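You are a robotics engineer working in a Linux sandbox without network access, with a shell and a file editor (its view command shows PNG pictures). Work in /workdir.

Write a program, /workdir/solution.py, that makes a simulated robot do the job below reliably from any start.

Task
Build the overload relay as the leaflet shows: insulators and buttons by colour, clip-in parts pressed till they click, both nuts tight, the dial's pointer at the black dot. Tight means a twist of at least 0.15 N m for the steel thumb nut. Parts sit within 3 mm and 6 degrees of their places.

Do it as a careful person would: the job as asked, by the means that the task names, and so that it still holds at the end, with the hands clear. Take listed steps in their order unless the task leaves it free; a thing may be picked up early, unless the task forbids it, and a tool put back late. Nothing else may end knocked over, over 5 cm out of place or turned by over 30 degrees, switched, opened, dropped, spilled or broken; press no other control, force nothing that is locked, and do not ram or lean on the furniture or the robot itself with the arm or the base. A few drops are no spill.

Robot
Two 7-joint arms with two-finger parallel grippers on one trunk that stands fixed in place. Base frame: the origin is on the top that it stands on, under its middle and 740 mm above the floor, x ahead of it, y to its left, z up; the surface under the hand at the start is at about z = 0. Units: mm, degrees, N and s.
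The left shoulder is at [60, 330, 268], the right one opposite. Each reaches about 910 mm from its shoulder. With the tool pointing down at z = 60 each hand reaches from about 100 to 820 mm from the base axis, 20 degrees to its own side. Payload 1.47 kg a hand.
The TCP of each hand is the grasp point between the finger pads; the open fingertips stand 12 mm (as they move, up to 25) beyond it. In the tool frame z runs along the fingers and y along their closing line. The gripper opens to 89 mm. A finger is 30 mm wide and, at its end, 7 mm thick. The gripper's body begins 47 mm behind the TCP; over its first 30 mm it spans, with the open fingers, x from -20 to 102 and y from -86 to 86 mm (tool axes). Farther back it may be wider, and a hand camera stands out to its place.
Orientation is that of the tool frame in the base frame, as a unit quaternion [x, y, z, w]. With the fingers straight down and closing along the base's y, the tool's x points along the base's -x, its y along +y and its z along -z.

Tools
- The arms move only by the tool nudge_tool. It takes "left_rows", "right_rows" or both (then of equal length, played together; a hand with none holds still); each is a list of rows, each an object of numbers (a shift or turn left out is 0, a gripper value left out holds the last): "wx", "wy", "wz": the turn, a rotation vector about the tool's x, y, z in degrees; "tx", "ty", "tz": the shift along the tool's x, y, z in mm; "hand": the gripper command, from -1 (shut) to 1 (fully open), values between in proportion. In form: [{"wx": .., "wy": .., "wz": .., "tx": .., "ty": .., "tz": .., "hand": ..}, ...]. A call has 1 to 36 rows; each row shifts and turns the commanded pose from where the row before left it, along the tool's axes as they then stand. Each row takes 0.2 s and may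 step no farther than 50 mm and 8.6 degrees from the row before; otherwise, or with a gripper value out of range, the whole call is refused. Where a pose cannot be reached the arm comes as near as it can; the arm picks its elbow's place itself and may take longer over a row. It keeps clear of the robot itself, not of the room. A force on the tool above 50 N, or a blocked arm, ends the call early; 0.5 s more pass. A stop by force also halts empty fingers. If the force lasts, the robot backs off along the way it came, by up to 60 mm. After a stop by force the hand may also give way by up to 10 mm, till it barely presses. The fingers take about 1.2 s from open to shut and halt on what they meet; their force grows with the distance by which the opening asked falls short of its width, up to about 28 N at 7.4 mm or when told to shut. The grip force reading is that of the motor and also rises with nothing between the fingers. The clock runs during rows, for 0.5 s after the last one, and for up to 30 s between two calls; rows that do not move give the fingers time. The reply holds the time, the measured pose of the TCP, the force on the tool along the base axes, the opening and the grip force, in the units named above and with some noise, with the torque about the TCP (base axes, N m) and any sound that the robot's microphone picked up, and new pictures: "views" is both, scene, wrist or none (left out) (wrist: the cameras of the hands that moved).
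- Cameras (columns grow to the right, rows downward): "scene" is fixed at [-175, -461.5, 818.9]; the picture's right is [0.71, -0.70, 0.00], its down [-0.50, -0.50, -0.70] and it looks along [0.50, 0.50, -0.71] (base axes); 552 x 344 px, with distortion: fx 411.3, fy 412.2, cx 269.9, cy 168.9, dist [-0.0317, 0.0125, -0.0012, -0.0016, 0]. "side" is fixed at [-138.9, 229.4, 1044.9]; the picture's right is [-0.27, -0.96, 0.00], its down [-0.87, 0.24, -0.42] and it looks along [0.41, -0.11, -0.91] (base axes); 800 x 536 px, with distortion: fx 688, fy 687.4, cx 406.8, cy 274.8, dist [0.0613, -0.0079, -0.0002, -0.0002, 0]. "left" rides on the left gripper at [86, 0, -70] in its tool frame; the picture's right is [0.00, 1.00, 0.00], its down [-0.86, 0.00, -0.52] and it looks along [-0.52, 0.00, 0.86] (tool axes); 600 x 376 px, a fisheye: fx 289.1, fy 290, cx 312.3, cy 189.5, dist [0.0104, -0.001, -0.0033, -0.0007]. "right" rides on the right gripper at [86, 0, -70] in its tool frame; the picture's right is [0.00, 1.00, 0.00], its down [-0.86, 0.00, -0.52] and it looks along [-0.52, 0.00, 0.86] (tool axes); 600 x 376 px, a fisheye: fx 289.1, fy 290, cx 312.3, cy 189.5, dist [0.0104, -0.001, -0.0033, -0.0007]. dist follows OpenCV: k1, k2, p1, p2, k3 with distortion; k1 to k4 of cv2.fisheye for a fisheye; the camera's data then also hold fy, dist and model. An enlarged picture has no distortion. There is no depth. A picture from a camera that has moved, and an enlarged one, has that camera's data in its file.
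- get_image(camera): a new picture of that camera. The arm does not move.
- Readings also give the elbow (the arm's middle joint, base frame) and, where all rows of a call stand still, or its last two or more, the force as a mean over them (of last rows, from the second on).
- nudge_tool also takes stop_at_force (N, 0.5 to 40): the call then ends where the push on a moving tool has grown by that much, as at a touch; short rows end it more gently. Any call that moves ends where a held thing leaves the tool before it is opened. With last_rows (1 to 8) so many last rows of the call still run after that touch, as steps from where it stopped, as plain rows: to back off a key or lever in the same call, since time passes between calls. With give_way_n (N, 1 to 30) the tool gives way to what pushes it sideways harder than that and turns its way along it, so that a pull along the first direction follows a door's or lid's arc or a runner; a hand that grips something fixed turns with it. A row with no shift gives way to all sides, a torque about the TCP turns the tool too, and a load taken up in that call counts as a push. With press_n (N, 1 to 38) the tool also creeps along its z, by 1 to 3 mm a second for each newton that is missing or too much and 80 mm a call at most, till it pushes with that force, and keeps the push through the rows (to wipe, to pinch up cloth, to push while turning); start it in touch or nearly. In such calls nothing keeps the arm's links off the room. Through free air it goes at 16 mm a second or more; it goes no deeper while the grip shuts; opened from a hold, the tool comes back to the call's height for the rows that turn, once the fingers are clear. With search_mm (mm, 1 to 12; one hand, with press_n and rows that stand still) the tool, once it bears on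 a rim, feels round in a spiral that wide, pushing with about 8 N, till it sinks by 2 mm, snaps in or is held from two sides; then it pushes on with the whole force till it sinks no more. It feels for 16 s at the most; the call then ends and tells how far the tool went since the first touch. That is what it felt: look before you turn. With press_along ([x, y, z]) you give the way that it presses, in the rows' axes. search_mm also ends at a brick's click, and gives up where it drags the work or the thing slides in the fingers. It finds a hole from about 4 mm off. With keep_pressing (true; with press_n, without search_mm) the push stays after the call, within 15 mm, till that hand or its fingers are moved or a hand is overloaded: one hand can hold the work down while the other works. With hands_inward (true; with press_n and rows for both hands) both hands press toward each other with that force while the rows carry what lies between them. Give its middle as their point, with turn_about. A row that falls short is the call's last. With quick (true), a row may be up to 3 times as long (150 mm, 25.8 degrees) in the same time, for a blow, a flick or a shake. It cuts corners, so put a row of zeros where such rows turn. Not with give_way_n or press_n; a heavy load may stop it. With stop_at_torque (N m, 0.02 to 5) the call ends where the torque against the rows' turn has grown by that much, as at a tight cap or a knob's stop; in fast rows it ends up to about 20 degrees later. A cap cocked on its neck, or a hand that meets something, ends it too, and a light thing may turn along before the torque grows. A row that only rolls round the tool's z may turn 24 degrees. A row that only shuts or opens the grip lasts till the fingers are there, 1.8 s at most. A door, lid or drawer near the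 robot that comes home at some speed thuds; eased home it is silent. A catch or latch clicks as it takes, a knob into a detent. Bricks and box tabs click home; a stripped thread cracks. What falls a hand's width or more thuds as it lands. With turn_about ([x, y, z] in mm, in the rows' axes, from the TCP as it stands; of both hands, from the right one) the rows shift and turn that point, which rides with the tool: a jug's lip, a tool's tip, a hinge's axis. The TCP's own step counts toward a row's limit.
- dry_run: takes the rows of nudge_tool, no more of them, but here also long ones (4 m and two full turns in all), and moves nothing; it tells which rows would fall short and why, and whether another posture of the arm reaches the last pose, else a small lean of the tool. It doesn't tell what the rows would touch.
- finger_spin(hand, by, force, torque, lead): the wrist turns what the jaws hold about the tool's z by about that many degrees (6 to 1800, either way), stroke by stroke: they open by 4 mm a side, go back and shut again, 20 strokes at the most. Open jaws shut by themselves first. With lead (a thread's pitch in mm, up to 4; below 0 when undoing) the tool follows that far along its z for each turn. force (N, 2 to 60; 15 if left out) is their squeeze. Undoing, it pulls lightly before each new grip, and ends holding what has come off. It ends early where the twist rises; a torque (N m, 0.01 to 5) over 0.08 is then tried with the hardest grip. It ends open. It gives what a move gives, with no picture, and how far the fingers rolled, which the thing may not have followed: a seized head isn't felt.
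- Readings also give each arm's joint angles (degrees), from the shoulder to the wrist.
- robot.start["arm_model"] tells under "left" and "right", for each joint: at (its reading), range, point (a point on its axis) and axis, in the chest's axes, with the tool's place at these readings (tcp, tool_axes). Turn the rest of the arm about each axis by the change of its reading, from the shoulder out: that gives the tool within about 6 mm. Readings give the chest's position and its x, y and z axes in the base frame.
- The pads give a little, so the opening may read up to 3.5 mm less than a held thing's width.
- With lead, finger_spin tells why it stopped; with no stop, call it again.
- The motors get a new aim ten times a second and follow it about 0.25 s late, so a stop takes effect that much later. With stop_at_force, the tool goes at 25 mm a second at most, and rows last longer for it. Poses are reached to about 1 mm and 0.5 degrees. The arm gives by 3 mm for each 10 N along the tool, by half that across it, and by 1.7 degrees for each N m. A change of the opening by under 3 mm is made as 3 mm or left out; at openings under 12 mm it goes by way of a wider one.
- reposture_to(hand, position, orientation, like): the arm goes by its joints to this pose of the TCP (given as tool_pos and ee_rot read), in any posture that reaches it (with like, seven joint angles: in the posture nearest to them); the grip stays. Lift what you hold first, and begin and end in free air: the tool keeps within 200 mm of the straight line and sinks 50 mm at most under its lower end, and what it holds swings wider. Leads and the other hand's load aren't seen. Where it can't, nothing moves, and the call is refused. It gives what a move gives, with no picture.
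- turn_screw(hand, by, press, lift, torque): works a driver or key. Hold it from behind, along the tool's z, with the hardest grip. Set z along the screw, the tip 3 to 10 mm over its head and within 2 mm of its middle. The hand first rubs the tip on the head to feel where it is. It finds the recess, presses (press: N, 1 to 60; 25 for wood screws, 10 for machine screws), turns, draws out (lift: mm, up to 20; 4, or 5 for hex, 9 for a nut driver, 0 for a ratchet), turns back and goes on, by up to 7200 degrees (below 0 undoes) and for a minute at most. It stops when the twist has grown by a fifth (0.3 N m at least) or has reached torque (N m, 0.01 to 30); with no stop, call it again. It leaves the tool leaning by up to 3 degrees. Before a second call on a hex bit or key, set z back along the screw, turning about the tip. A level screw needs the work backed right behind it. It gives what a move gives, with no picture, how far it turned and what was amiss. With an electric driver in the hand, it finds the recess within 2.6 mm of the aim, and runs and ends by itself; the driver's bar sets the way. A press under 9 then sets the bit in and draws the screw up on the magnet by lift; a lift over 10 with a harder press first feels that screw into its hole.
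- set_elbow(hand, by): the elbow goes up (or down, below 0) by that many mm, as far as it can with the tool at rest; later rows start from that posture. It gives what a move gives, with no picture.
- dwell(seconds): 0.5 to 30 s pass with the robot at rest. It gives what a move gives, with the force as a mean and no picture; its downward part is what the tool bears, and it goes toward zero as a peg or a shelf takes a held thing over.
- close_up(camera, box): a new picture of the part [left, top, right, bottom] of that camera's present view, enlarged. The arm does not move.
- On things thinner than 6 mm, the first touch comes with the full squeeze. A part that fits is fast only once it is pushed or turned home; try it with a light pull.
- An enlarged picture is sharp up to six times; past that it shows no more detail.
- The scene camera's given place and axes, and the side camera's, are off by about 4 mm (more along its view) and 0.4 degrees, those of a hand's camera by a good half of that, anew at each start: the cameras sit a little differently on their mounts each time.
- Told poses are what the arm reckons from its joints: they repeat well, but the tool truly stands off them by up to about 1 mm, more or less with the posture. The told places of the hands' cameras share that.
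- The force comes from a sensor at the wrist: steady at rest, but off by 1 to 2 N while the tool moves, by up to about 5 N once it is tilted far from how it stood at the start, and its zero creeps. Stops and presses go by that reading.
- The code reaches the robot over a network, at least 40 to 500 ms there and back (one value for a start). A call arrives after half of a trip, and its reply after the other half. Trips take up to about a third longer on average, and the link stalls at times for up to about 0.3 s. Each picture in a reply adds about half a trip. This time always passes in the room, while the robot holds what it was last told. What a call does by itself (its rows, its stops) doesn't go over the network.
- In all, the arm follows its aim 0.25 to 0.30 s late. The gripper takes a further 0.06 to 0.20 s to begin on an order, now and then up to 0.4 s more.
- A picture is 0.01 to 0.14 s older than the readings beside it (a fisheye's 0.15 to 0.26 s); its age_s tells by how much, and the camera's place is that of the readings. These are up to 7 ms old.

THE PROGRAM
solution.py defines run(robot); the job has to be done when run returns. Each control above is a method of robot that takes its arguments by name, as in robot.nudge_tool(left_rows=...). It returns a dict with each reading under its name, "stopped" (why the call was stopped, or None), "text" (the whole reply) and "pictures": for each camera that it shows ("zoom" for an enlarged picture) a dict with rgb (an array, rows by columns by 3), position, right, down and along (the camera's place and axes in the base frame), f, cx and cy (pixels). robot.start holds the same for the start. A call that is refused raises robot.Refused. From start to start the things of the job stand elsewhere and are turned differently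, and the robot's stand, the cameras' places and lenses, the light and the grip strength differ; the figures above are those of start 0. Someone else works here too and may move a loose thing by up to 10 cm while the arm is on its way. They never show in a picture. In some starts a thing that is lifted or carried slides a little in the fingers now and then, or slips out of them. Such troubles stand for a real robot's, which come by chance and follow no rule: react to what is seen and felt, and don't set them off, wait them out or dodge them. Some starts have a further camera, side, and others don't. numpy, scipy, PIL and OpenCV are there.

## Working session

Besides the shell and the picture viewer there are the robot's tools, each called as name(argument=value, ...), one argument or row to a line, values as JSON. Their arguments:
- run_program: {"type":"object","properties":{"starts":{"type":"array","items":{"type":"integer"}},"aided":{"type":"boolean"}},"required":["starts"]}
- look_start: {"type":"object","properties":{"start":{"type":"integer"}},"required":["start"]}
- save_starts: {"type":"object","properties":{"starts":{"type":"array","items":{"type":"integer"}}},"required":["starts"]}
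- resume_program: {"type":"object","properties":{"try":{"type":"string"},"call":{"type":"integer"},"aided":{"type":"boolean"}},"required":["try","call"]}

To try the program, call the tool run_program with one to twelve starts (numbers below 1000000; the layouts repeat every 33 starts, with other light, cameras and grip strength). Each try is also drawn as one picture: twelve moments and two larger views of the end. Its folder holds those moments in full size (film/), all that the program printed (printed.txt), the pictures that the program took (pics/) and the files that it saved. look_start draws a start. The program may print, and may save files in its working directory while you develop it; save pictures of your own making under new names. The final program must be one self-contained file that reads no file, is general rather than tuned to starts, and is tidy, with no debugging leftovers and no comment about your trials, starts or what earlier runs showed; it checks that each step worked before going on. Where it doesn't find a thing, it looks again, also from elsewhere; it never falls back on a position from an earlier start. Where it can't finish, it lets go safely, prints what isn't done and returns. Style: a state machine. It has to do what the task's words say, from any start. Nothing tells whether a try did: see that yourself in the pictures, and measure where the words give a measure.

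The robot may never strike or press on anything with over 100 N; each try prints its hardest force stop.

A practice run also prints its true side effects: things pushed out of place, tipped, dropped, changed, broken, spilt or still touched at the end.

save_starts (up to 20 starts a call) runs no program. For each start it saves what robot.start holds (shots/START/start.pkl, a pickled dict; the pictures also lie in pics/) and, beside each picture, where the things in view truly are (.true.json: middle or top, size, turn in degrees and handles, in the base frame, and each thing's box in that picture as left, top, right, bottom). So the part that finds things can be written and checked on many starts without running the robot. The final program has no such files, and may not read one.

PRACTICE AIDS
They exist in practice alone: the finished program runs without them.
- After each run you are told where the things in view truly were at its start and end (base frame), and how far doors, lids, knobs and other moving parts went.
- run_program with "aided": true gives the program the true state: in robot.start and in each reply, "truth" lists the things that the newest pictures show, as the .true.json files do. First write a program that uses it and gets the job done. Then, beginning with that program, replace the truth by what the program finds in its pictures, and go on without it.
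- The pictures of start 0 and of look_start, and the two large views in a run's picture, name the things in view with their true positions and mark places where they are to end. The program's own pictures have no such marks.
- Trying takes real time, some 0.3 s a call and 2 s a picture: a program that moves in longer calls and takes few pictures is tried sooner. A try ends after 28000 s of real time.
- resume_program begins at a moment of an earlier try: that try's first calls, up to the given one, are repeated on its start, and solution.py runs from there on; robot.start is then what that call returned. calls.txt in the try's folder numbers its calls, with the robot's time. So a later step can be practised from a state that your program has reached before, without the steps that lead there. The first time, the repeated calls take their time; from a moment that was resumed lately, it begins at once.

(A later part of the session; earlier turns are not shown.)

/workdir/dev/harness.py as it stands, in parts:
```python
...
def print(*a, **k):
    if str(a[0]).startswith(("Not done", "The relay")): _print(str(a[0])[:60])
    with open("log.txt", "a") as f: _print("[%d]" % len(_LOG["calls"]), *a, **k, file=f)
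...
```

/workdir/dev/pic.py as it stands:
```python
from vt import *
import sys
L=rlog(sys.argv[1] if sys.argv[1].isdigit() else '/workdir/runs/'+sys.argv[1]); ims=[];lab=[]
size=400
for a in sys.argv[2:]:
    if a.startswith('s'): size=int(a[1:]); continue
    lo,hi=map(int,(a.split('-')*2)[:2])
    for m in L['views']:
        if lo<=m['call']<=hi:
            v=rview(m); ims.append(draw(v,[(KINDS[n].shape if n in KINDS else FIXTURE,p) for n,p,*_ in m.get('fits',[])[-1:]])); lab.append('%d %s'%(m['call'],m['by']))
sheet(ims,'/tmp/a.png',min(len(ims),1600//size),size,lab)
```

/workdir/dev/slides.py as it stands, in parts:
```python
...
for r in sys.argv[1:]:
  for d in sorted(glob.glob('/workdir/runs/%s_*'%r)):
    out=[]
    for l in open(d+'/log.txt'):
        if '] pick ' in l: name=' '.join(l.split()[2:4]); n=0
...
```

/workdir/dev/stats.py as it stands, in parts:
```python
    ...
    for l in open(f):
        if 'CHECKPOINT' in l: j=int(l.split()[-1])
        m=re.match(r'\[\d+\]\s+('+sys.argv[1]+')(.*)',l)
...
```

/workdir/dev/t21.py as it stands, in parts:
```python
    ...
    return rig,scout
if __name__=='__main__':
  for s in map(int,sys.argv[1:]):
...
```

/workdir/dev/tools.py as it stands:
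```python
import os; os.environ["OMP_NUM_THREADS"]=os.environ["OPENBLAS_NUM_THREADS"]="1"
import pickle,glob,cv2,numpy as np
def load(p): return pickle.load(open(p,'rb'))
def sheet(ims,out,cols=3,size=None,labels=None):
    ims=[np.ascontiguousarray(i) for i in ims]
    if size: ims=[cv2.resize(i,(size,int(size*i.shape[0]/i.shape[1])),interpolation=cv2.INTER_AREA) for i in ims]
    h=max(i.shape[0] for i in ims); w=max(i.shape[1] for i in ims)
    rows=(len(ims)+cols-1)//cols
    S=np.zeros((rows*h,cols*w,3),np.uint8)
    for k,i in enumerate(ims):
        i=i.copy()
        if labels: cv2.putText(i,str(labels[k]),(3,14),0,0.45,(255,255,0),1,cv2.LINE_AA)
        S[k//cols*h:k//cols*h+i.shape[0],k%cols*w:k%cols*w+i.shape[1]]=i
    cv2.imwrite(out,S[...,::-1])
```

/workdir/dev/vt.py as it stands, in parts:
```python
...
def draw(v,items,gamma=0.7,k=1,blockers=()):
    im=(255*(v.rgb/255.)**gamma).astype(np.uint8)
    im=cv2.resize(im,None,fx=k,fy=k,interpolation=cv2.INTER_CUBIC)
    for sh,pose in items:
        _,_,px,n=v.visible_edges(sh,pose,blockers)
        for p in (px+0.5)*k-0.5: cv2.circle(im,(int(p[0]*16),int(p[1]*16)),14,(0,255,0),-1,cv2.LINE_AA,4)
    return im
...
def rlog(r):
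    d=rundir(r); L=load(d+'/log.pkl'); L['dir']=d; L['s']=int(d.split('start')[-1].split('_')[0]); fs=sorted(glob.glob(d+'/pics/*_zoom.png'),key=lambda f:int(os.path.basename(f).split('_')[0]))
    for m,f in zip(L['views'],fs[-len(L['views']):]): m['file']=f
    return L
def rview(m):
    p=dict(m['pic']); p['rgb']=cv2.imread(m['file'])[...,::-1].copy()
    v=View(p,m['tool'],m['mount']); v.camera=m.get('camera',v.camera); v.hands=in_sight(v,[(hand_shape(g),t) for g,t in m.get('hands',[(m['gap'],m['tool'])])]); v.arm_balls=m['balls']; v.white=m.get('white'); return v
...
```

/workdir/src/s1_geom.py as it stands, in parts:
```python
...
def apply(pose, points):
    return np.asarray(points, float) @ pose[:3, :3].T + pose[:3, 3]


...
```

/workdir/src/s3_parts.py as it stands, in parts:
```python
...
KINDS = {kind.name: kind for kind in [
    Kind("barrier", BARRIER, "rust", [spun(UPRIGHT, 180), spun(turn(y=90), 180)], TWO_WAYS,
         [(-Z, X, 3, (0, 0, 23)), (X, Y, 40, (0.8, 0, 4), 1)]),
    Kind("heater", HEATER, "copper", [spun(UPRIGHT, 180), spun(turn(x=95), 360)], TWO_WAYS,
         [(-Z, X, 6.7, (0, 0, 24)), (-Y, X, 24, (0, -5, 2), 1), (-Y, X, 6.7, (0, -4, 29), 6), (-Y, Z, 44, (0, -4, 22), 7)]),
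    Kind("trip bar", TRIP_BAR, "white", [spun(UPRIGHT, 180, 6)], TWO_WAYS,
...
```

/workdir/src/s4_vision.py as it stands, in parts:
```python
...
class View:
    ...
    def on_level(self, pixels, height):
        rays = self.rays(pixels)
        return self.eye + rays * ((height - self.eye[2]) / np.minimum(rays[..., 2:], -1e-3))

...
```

```bash
cd /workdir/dev && cat > drops.py <<'E'
from vt import *
import glob,sys
def drops(run='030'):
    out=[]
    for d in sorted(glob.glob('/workdir/runs/%s_*'%run)):
        L=rlog(d); lines=[(int(l[1:l.index(']')]),l[l.index(']')+2:].strip()) for l in open(d+'/log.txt') if l.startswith('[')]
        for i,(c,l) in enumerate(lines):
            if l.startswith('DROP'):
                name=l[5:l.index('[')].strip(); nxt=next((j for j in range(i+1,len(lines)) if lines[j][1].startswith(('CHECKPOINT','real'))))
                found=[x for _,x in lines[i:nxt] if x.startswith('found '+name)]; forgot=[x for _,x in lines[i:nxt] if x.startswith('forget '+name)]
                out.append(dict(L=L,call=c,name=name,line=l,found=found,ok=len(found)>len(forgot),views=[m for m in L['views'] if c<m['call']<=lines[nxt][0]]))
    return out
if __name__=='__main__':
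    D=drops(); import collections
    print(collections.Counter((d['name'],d['ok']) for d in D))
    print([len(d['views']) for d in D])
    ims=[];lab=[]
    for d in D:
        if not d['ok'] and d['views']:
            ims.append(draw(rview(d['views'][0]),[])); lab.append('%d %d %s'%(d['L']['s'],d['call'],d['name']))
    print(len(ims))
    for k in range(0,len(ims),20): sheet(ims[k:k+20],'/tmp/d%d.png'%(k//20),5,380,lab[k:k+20])
E
python drops.py; grep -h TROUBLE ../runs/030*/log.txt | cut -c1-90
```

```text
Counter({('copper pin', True): 15, ('heater', True): 14, ('barrier', True): 9, ('blue insulator', True): 6, ('thumb nut', False): 6, ('trip bar', True): 5, ('yellow insulator', True): 5, ('dial', False): 5, ('red insulator', True): 5, ('cover', True): 4, ('contact block', True): 4, ('thumb nut', True): 4, ('blue button', False): 4, ('heater', False): 4, ('red button', False): 3, ('red button', True): 3, ('copper pin', False): 2, ('blue button', True): 2, ('contact block', False): 1, ('dial', True): 1})
[2, 9, 11, 10, 10, 4, 2, 3, 6, 7, 5, 7, 5, 5, 3, 4, 4, 4, 6, 12, 17, 16, 9, 12, 9, 3, 7, 5, 3, 9, 5, 9, 6, 8, 5, 2, 2, 5, 3, 6, 3, 4, 4, 3, 5, 6, 4, 4, 4, 2, 4, 5, 4, 3, 11, 9, 8, 4, 10, 12, 5, 5, 5, 5, 10, 4, 5, 7, 3, 5, 7, 8, 11, 9, 9, 6, 4, 2, 9, 12, 12, 7, 9, 4, 7, 5, 4, 12, 11, 12, 6, 8, 5, 12, 8, 13, 10, 4, 3, 10, 6, 6]
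25
[94] TROUBLE the barrier is not where it was
[223] TROUBLE the contact block is not where it was
[243] TROUBLE the yellow insulator is not where it was
[563] TROUBLE the thumb nut is not where it was
[74] TROUBLE the barrier is not where it was
[87] TROUBLE the barrier is not where it was
[545] TROUBLE the trip bar is not where it was
[228] TROUBLE the fingers did not close on the cover
[250] TROUBLE the fingers did not close on the thumb nut
```

View /tmp/d0.png

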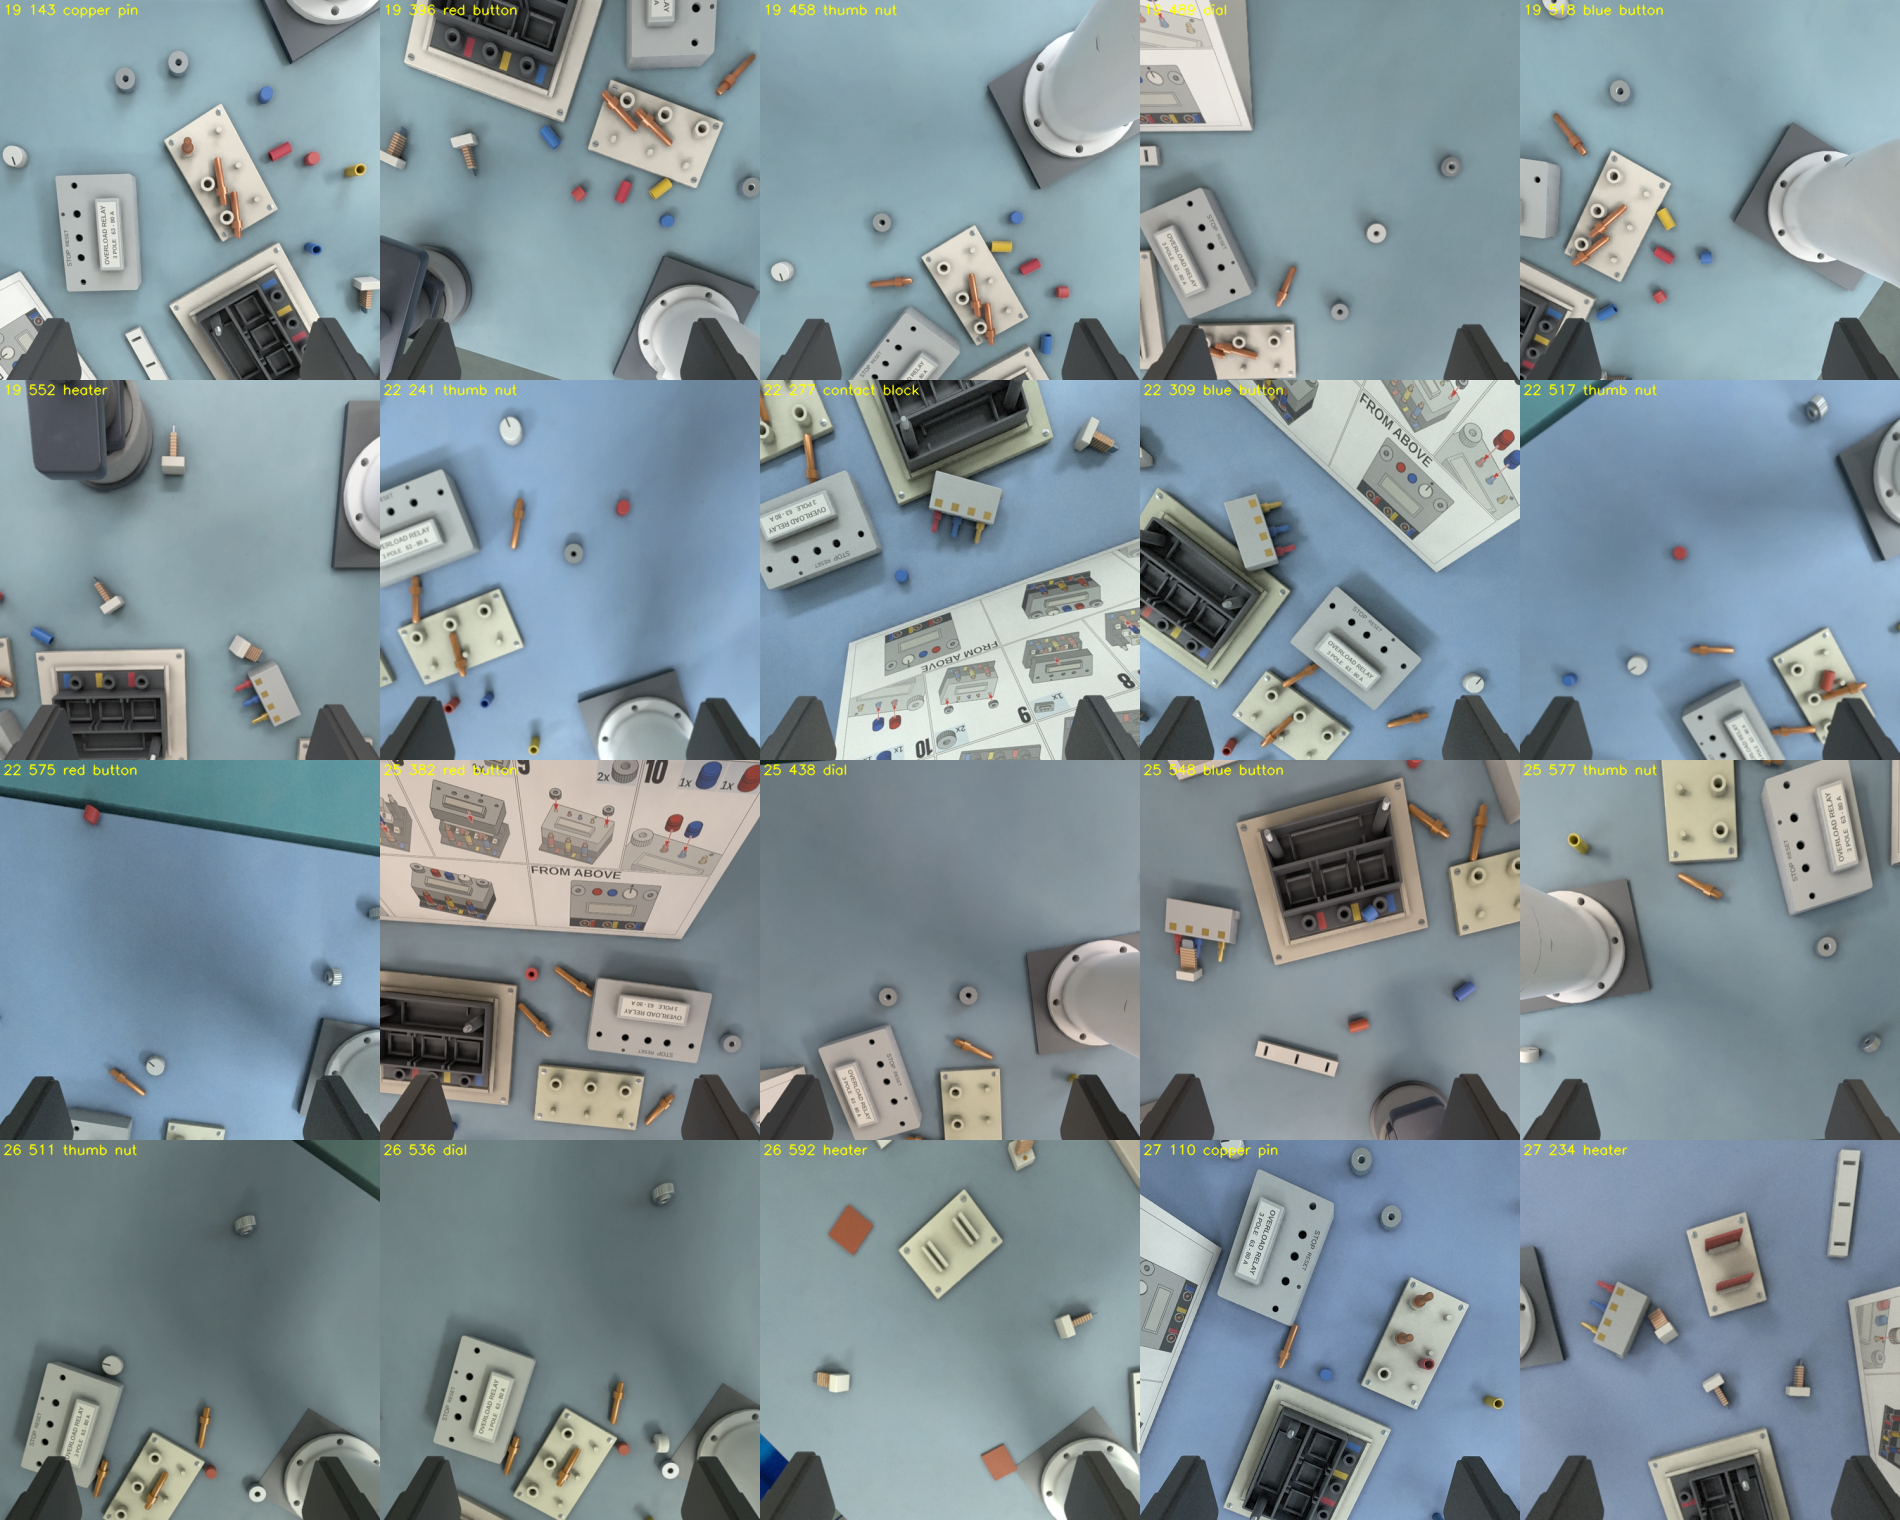

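```bash
cd /workdir && grep -B3 -E "TROUBLE" runs/030_start27/log.txt runs/030_start25/log.txt -h | grep -v CHECK | cut -c1-120; grep -h "calib " runs/030_start27/log.txt | grep -v view; cd dev; python pic.py 030_start27 s500 74 87 545
```

```text
[69] pick barrier left 3 0.0 17 [ -5. -26.   0. 161.   0.  45.   1.]
[74]   seen [0.56 0.07 0.93] [1.   0.39]
[74] TROUBLE the barrier is not where it was
--
[83] pick barrier left 3 0.0 17 [  3. -25.   0. 160.   0.  45.   9.]
[87]   seen [0.59 0.06 0.91] [1.28 0.39]
[87] TROUBLE the barrier is not where it was
--
[536] pick trip bar left 20 0.0 34 [  -6.    5.   -0.  136.    1.   38. -110.]
[545]   seen [0.69 0.   1.  ] [0.99 0.56]
[545] TROUBLE the trip bar is not where it was
--
[209] pick contact block right 72 1.0 76 [ 54.  28.   0. 103.  -0.  49.  82.]
[220]   seen [0.95 0.96 1.  ] [0.5  0.26]
[223]   seen [0.02 0.   1.  ] [2.34 2.3 ]
[223] TROUBLE the contact block is not where it was
--
[229] pick yellow insulator left 12.8 8.0 26.8 [ 76.  24.  -2. 108.  32.  52.  68.]
[240]   seen [0.97 0.47 1.  ] [1.38 2.95]
[243]   seen [0.97 0.25 1.  ] [0.39 2.87]
[243] TROUBLE the yellow insulator is not where it was
[20] calib left [-0.55  0.14 -1.91  0.08  0.2  -0.06] [301.88  39.88  -6.12] [  0.02   0.12 -83.74]
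[35] calib right [-2.4  -3.27 -2.38 -0.06 -0.14  0.01] [301.59  38.    -5.3 ] [ -0.12   0.03 -84.03]
```

View /tmp/a.png

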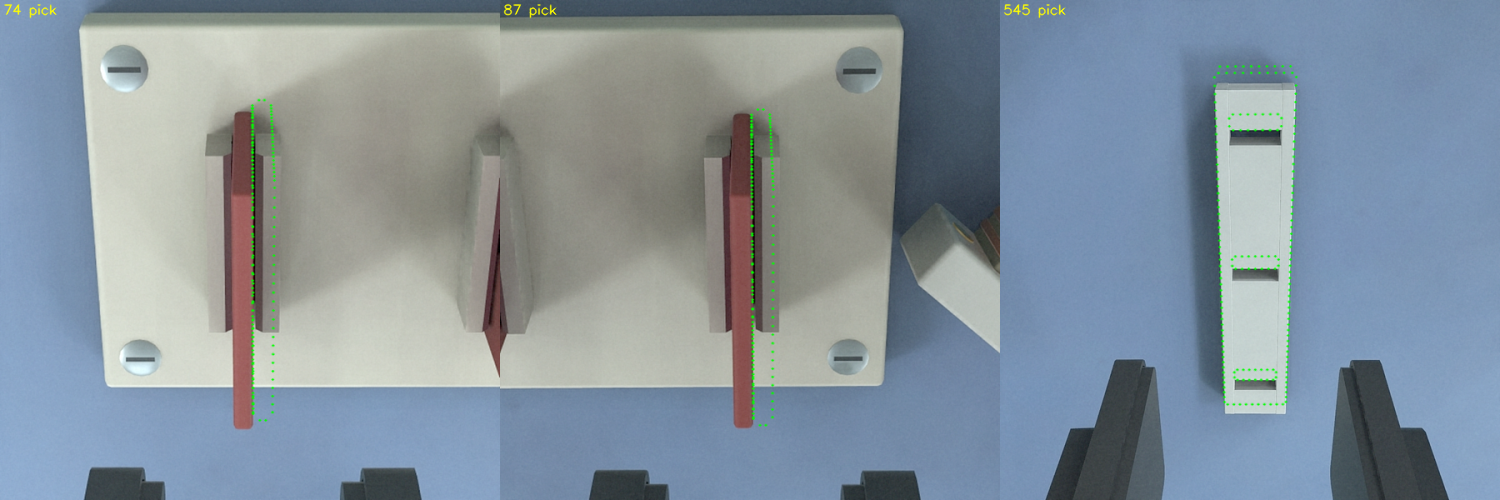

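```bash
cd /workdir && head -14 runs/030_start27/log.txt | cut -c1-130; python - <<'E'
import glob,re,numpy as np
for d in sorted(glob.glob('runs/0[23][0789]_*')):
    try: ls=[l for l in open(d+'/log.txt') if '] calib' in l]
    except: continue
    if len(ls)<2: continue
    v=[[np.array(x.split(),float) for x in re.findall(r'\[([^\]]*)\]',l)[1:]] for l in ls]
    print(d[-8:],(v[0][1]-v[1][1]).round(1),(v[0][2]-v[1][2]).round(2)[2],end=' | ')
E
cd dev; python pic.py 030_start25 s400 220 223 240 243
```

```text
[4] bench [np.float32(0.8722128), np.float32(0.883013)] [297.  40.  -5.] -84.0
[8] leaflet left 0.9898111049850599 [-12. 200.] -2.5
[11]   calib view 0.9161559 [ 1.1  4.9 -2.7] [ 44. -23.   3. 150.   6.  48. 143.]
[14]   calib view 0.9656085 [ 0.4  4.7 -2.6] [  45.    1.   -4.  124.   12.   68. -145.]
[17]   calib view 0.96756476 [ 0.6  5.8 -2.6] [ 70. -27.   1. 157. -30.  46. -88.]
[20]   calib view 0.8469479 [ 0.2  4.7 -2.6] [ 54.  -6.  -0. 132.  -3.  60. -24.]
[20] calib left [-0.55  0.14 -1.91  0.08  0.2  -0.06] [301.88  39.88  -6.12] [  0.02   0.12 -83.74]
[26]   calib view 0.860744 [-1.1  2.2 -2.2] [ 62.   5.  -1. 119.  -4.  60. -37.]
[29]   calib view 0.88641244 [-2.  -3.6 -0.7] [  46.   11.    1.  112.   13.   69. -139.]
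[32]   calib view 0.9289714 [-0.9 -1.8 -3.1] [ 70. -10.   4. 142. -31.  45. -84.]
[35]   calib view 0.8443078 [ 4.8 -3.5 -1.8] [ 46.  -7.   6. 135.   7.  48. 128.]
[35] calib right [-2.4  -3.27 -2.38 -0.06 -0.14  0.01] [301.59  38.    -5.3 ] [ -0.12   0.03 -84.03]
[39] found cover [ 450.8 -169.3   14.2] 0.8
[40] found contact block [215.7 300.8   6.8] 0.59
_start10 [0.1 0.1 0.8] -0.05 | _start13 [-0.9  0.   0.5] 0.01 | _start16 [ 0.6 -0.3 -0.5] 0.12 | _start17 [-0.6 -1.2  1.3] 0.08 | 7_start2 [-0.4  0.   1. ] -0.01 | 7_start5 [-0.1 -0.3 -0.2] 0.05 | start102 [-0.9 -0.5  0.9] 0.0 | start103 [-0.3 -0.2  0.2] -0.04 | start106 [0.1 0.4 0.7] 0.08 | start107 [0.1 0.4 0.6] 0.06 | start108 [-0.6  0.2  0.4] -0.02 | start109 [-0.   0.5 -0.8] 0.09 | start110 [-0.7  0.5 -0.2] 0.02 | start111 [ 0.3 -0.5 -2.1] -0.03 | start113 [-0.  -0.5 -0.7] -0.01 | start114 [ 0.5 -0.4  0.6] -0.02 | start115 [-0.5  1.1  0.5] 0.27 | _start99 [-0.2 -0.6 -1.2] -0.09 | start117 [-0.4  0.4  1. ] -0.08 | start118 [-0.1 -0.4  0.4] -0.14 | start119 [-0.2 -0.2  0.5] -0.02 | start120 [0.2 0.4 0.7] -0.01 | start121 [0.  0.  0.4] 0.11 | start122 [-0.3  0.1 -1.2] 0.07 | start123 [-0.1  0.3  0.6] 0.04 | start124 [0.2 0.2 0.2] 0.04 | start125 [-0.3  0.5 -0.2] 0.03 | start126 [ 0.2  0.1 -0.6] -0.1 | start130 [-0.   0.1 -0.3] 0.02 | start131 [-0.1 -1.  -0.5] 0.0 | _start19 [ 0.9  0.1 -0.2] 0.27 | _start22 [ 0.2 -0.7  1.3] -0.09 | _start25 [ 0.3  1.  -0.9] -0.1 | _start26 [ 0.3  0.5 -0. ] 0.2 | _start27 [ 0.3  1.9 -0.8] 0.29 | 0_start9 [-0.  -0.2 -0. ] -0.2 | 
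```

View /tmp/a.png

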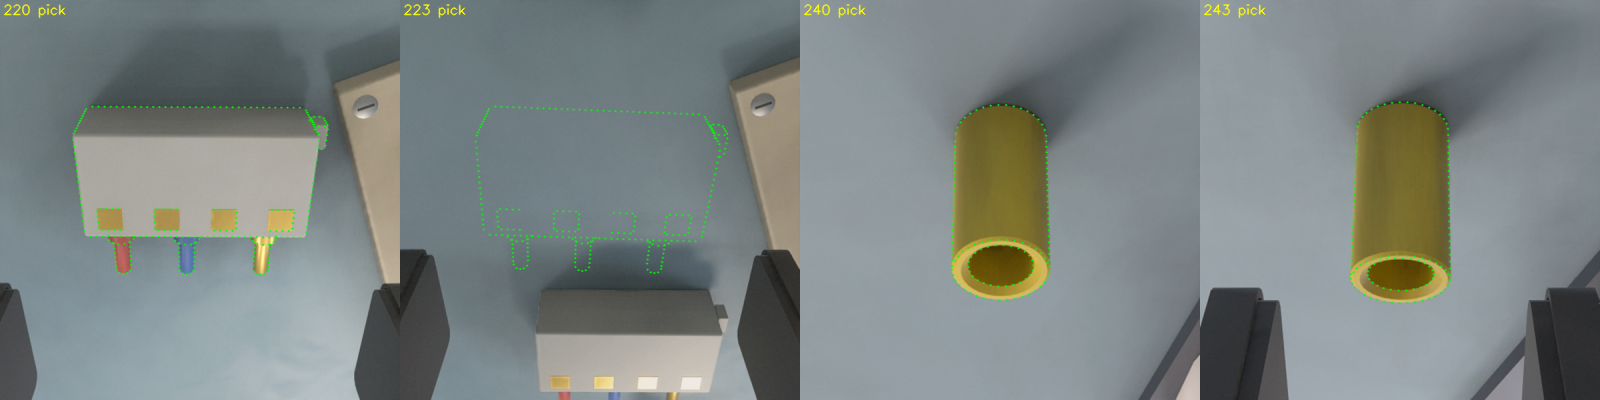

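```bash
cd /workdir/dev && cat > t29.py <<'E'
from drops import *
D=drops(); ims=[];lab=[]
seen={}
for d in D:
    L=d['L']
    for m in d['views'][1:]:
        if not m.get('fits'): continue
        v=rview(m); spot=v.on_level(v.size/2,m['bench'][2,3]+8)
        nxt=[x for x in L['views'] if x['call']>m['call']]
        things=(nxt[0] if nxt else m)['things']
        if any(np.linalg.norm(apply(p,KINDS[n].shape.centre)[:2]-spot[:2])<KINDS[n].shape.reach+3 for n,p in things): continue
        S=seen.setdefault(L['s'],[])
        if any(np.linalg.norm(spot-s)<20 for s in S): continue
        c=v.rgb[240:360,240:360]
        S.append(spot); ims.append(draw(v,[])[160:440,160:440]); lab.append('%d %d'%(L['s'],m['call']))
print(len(ims)); sheet(ims[:96],'/tmp/a.png',12,150,lab[:96])
E
python t29.py
```

```text
55
```

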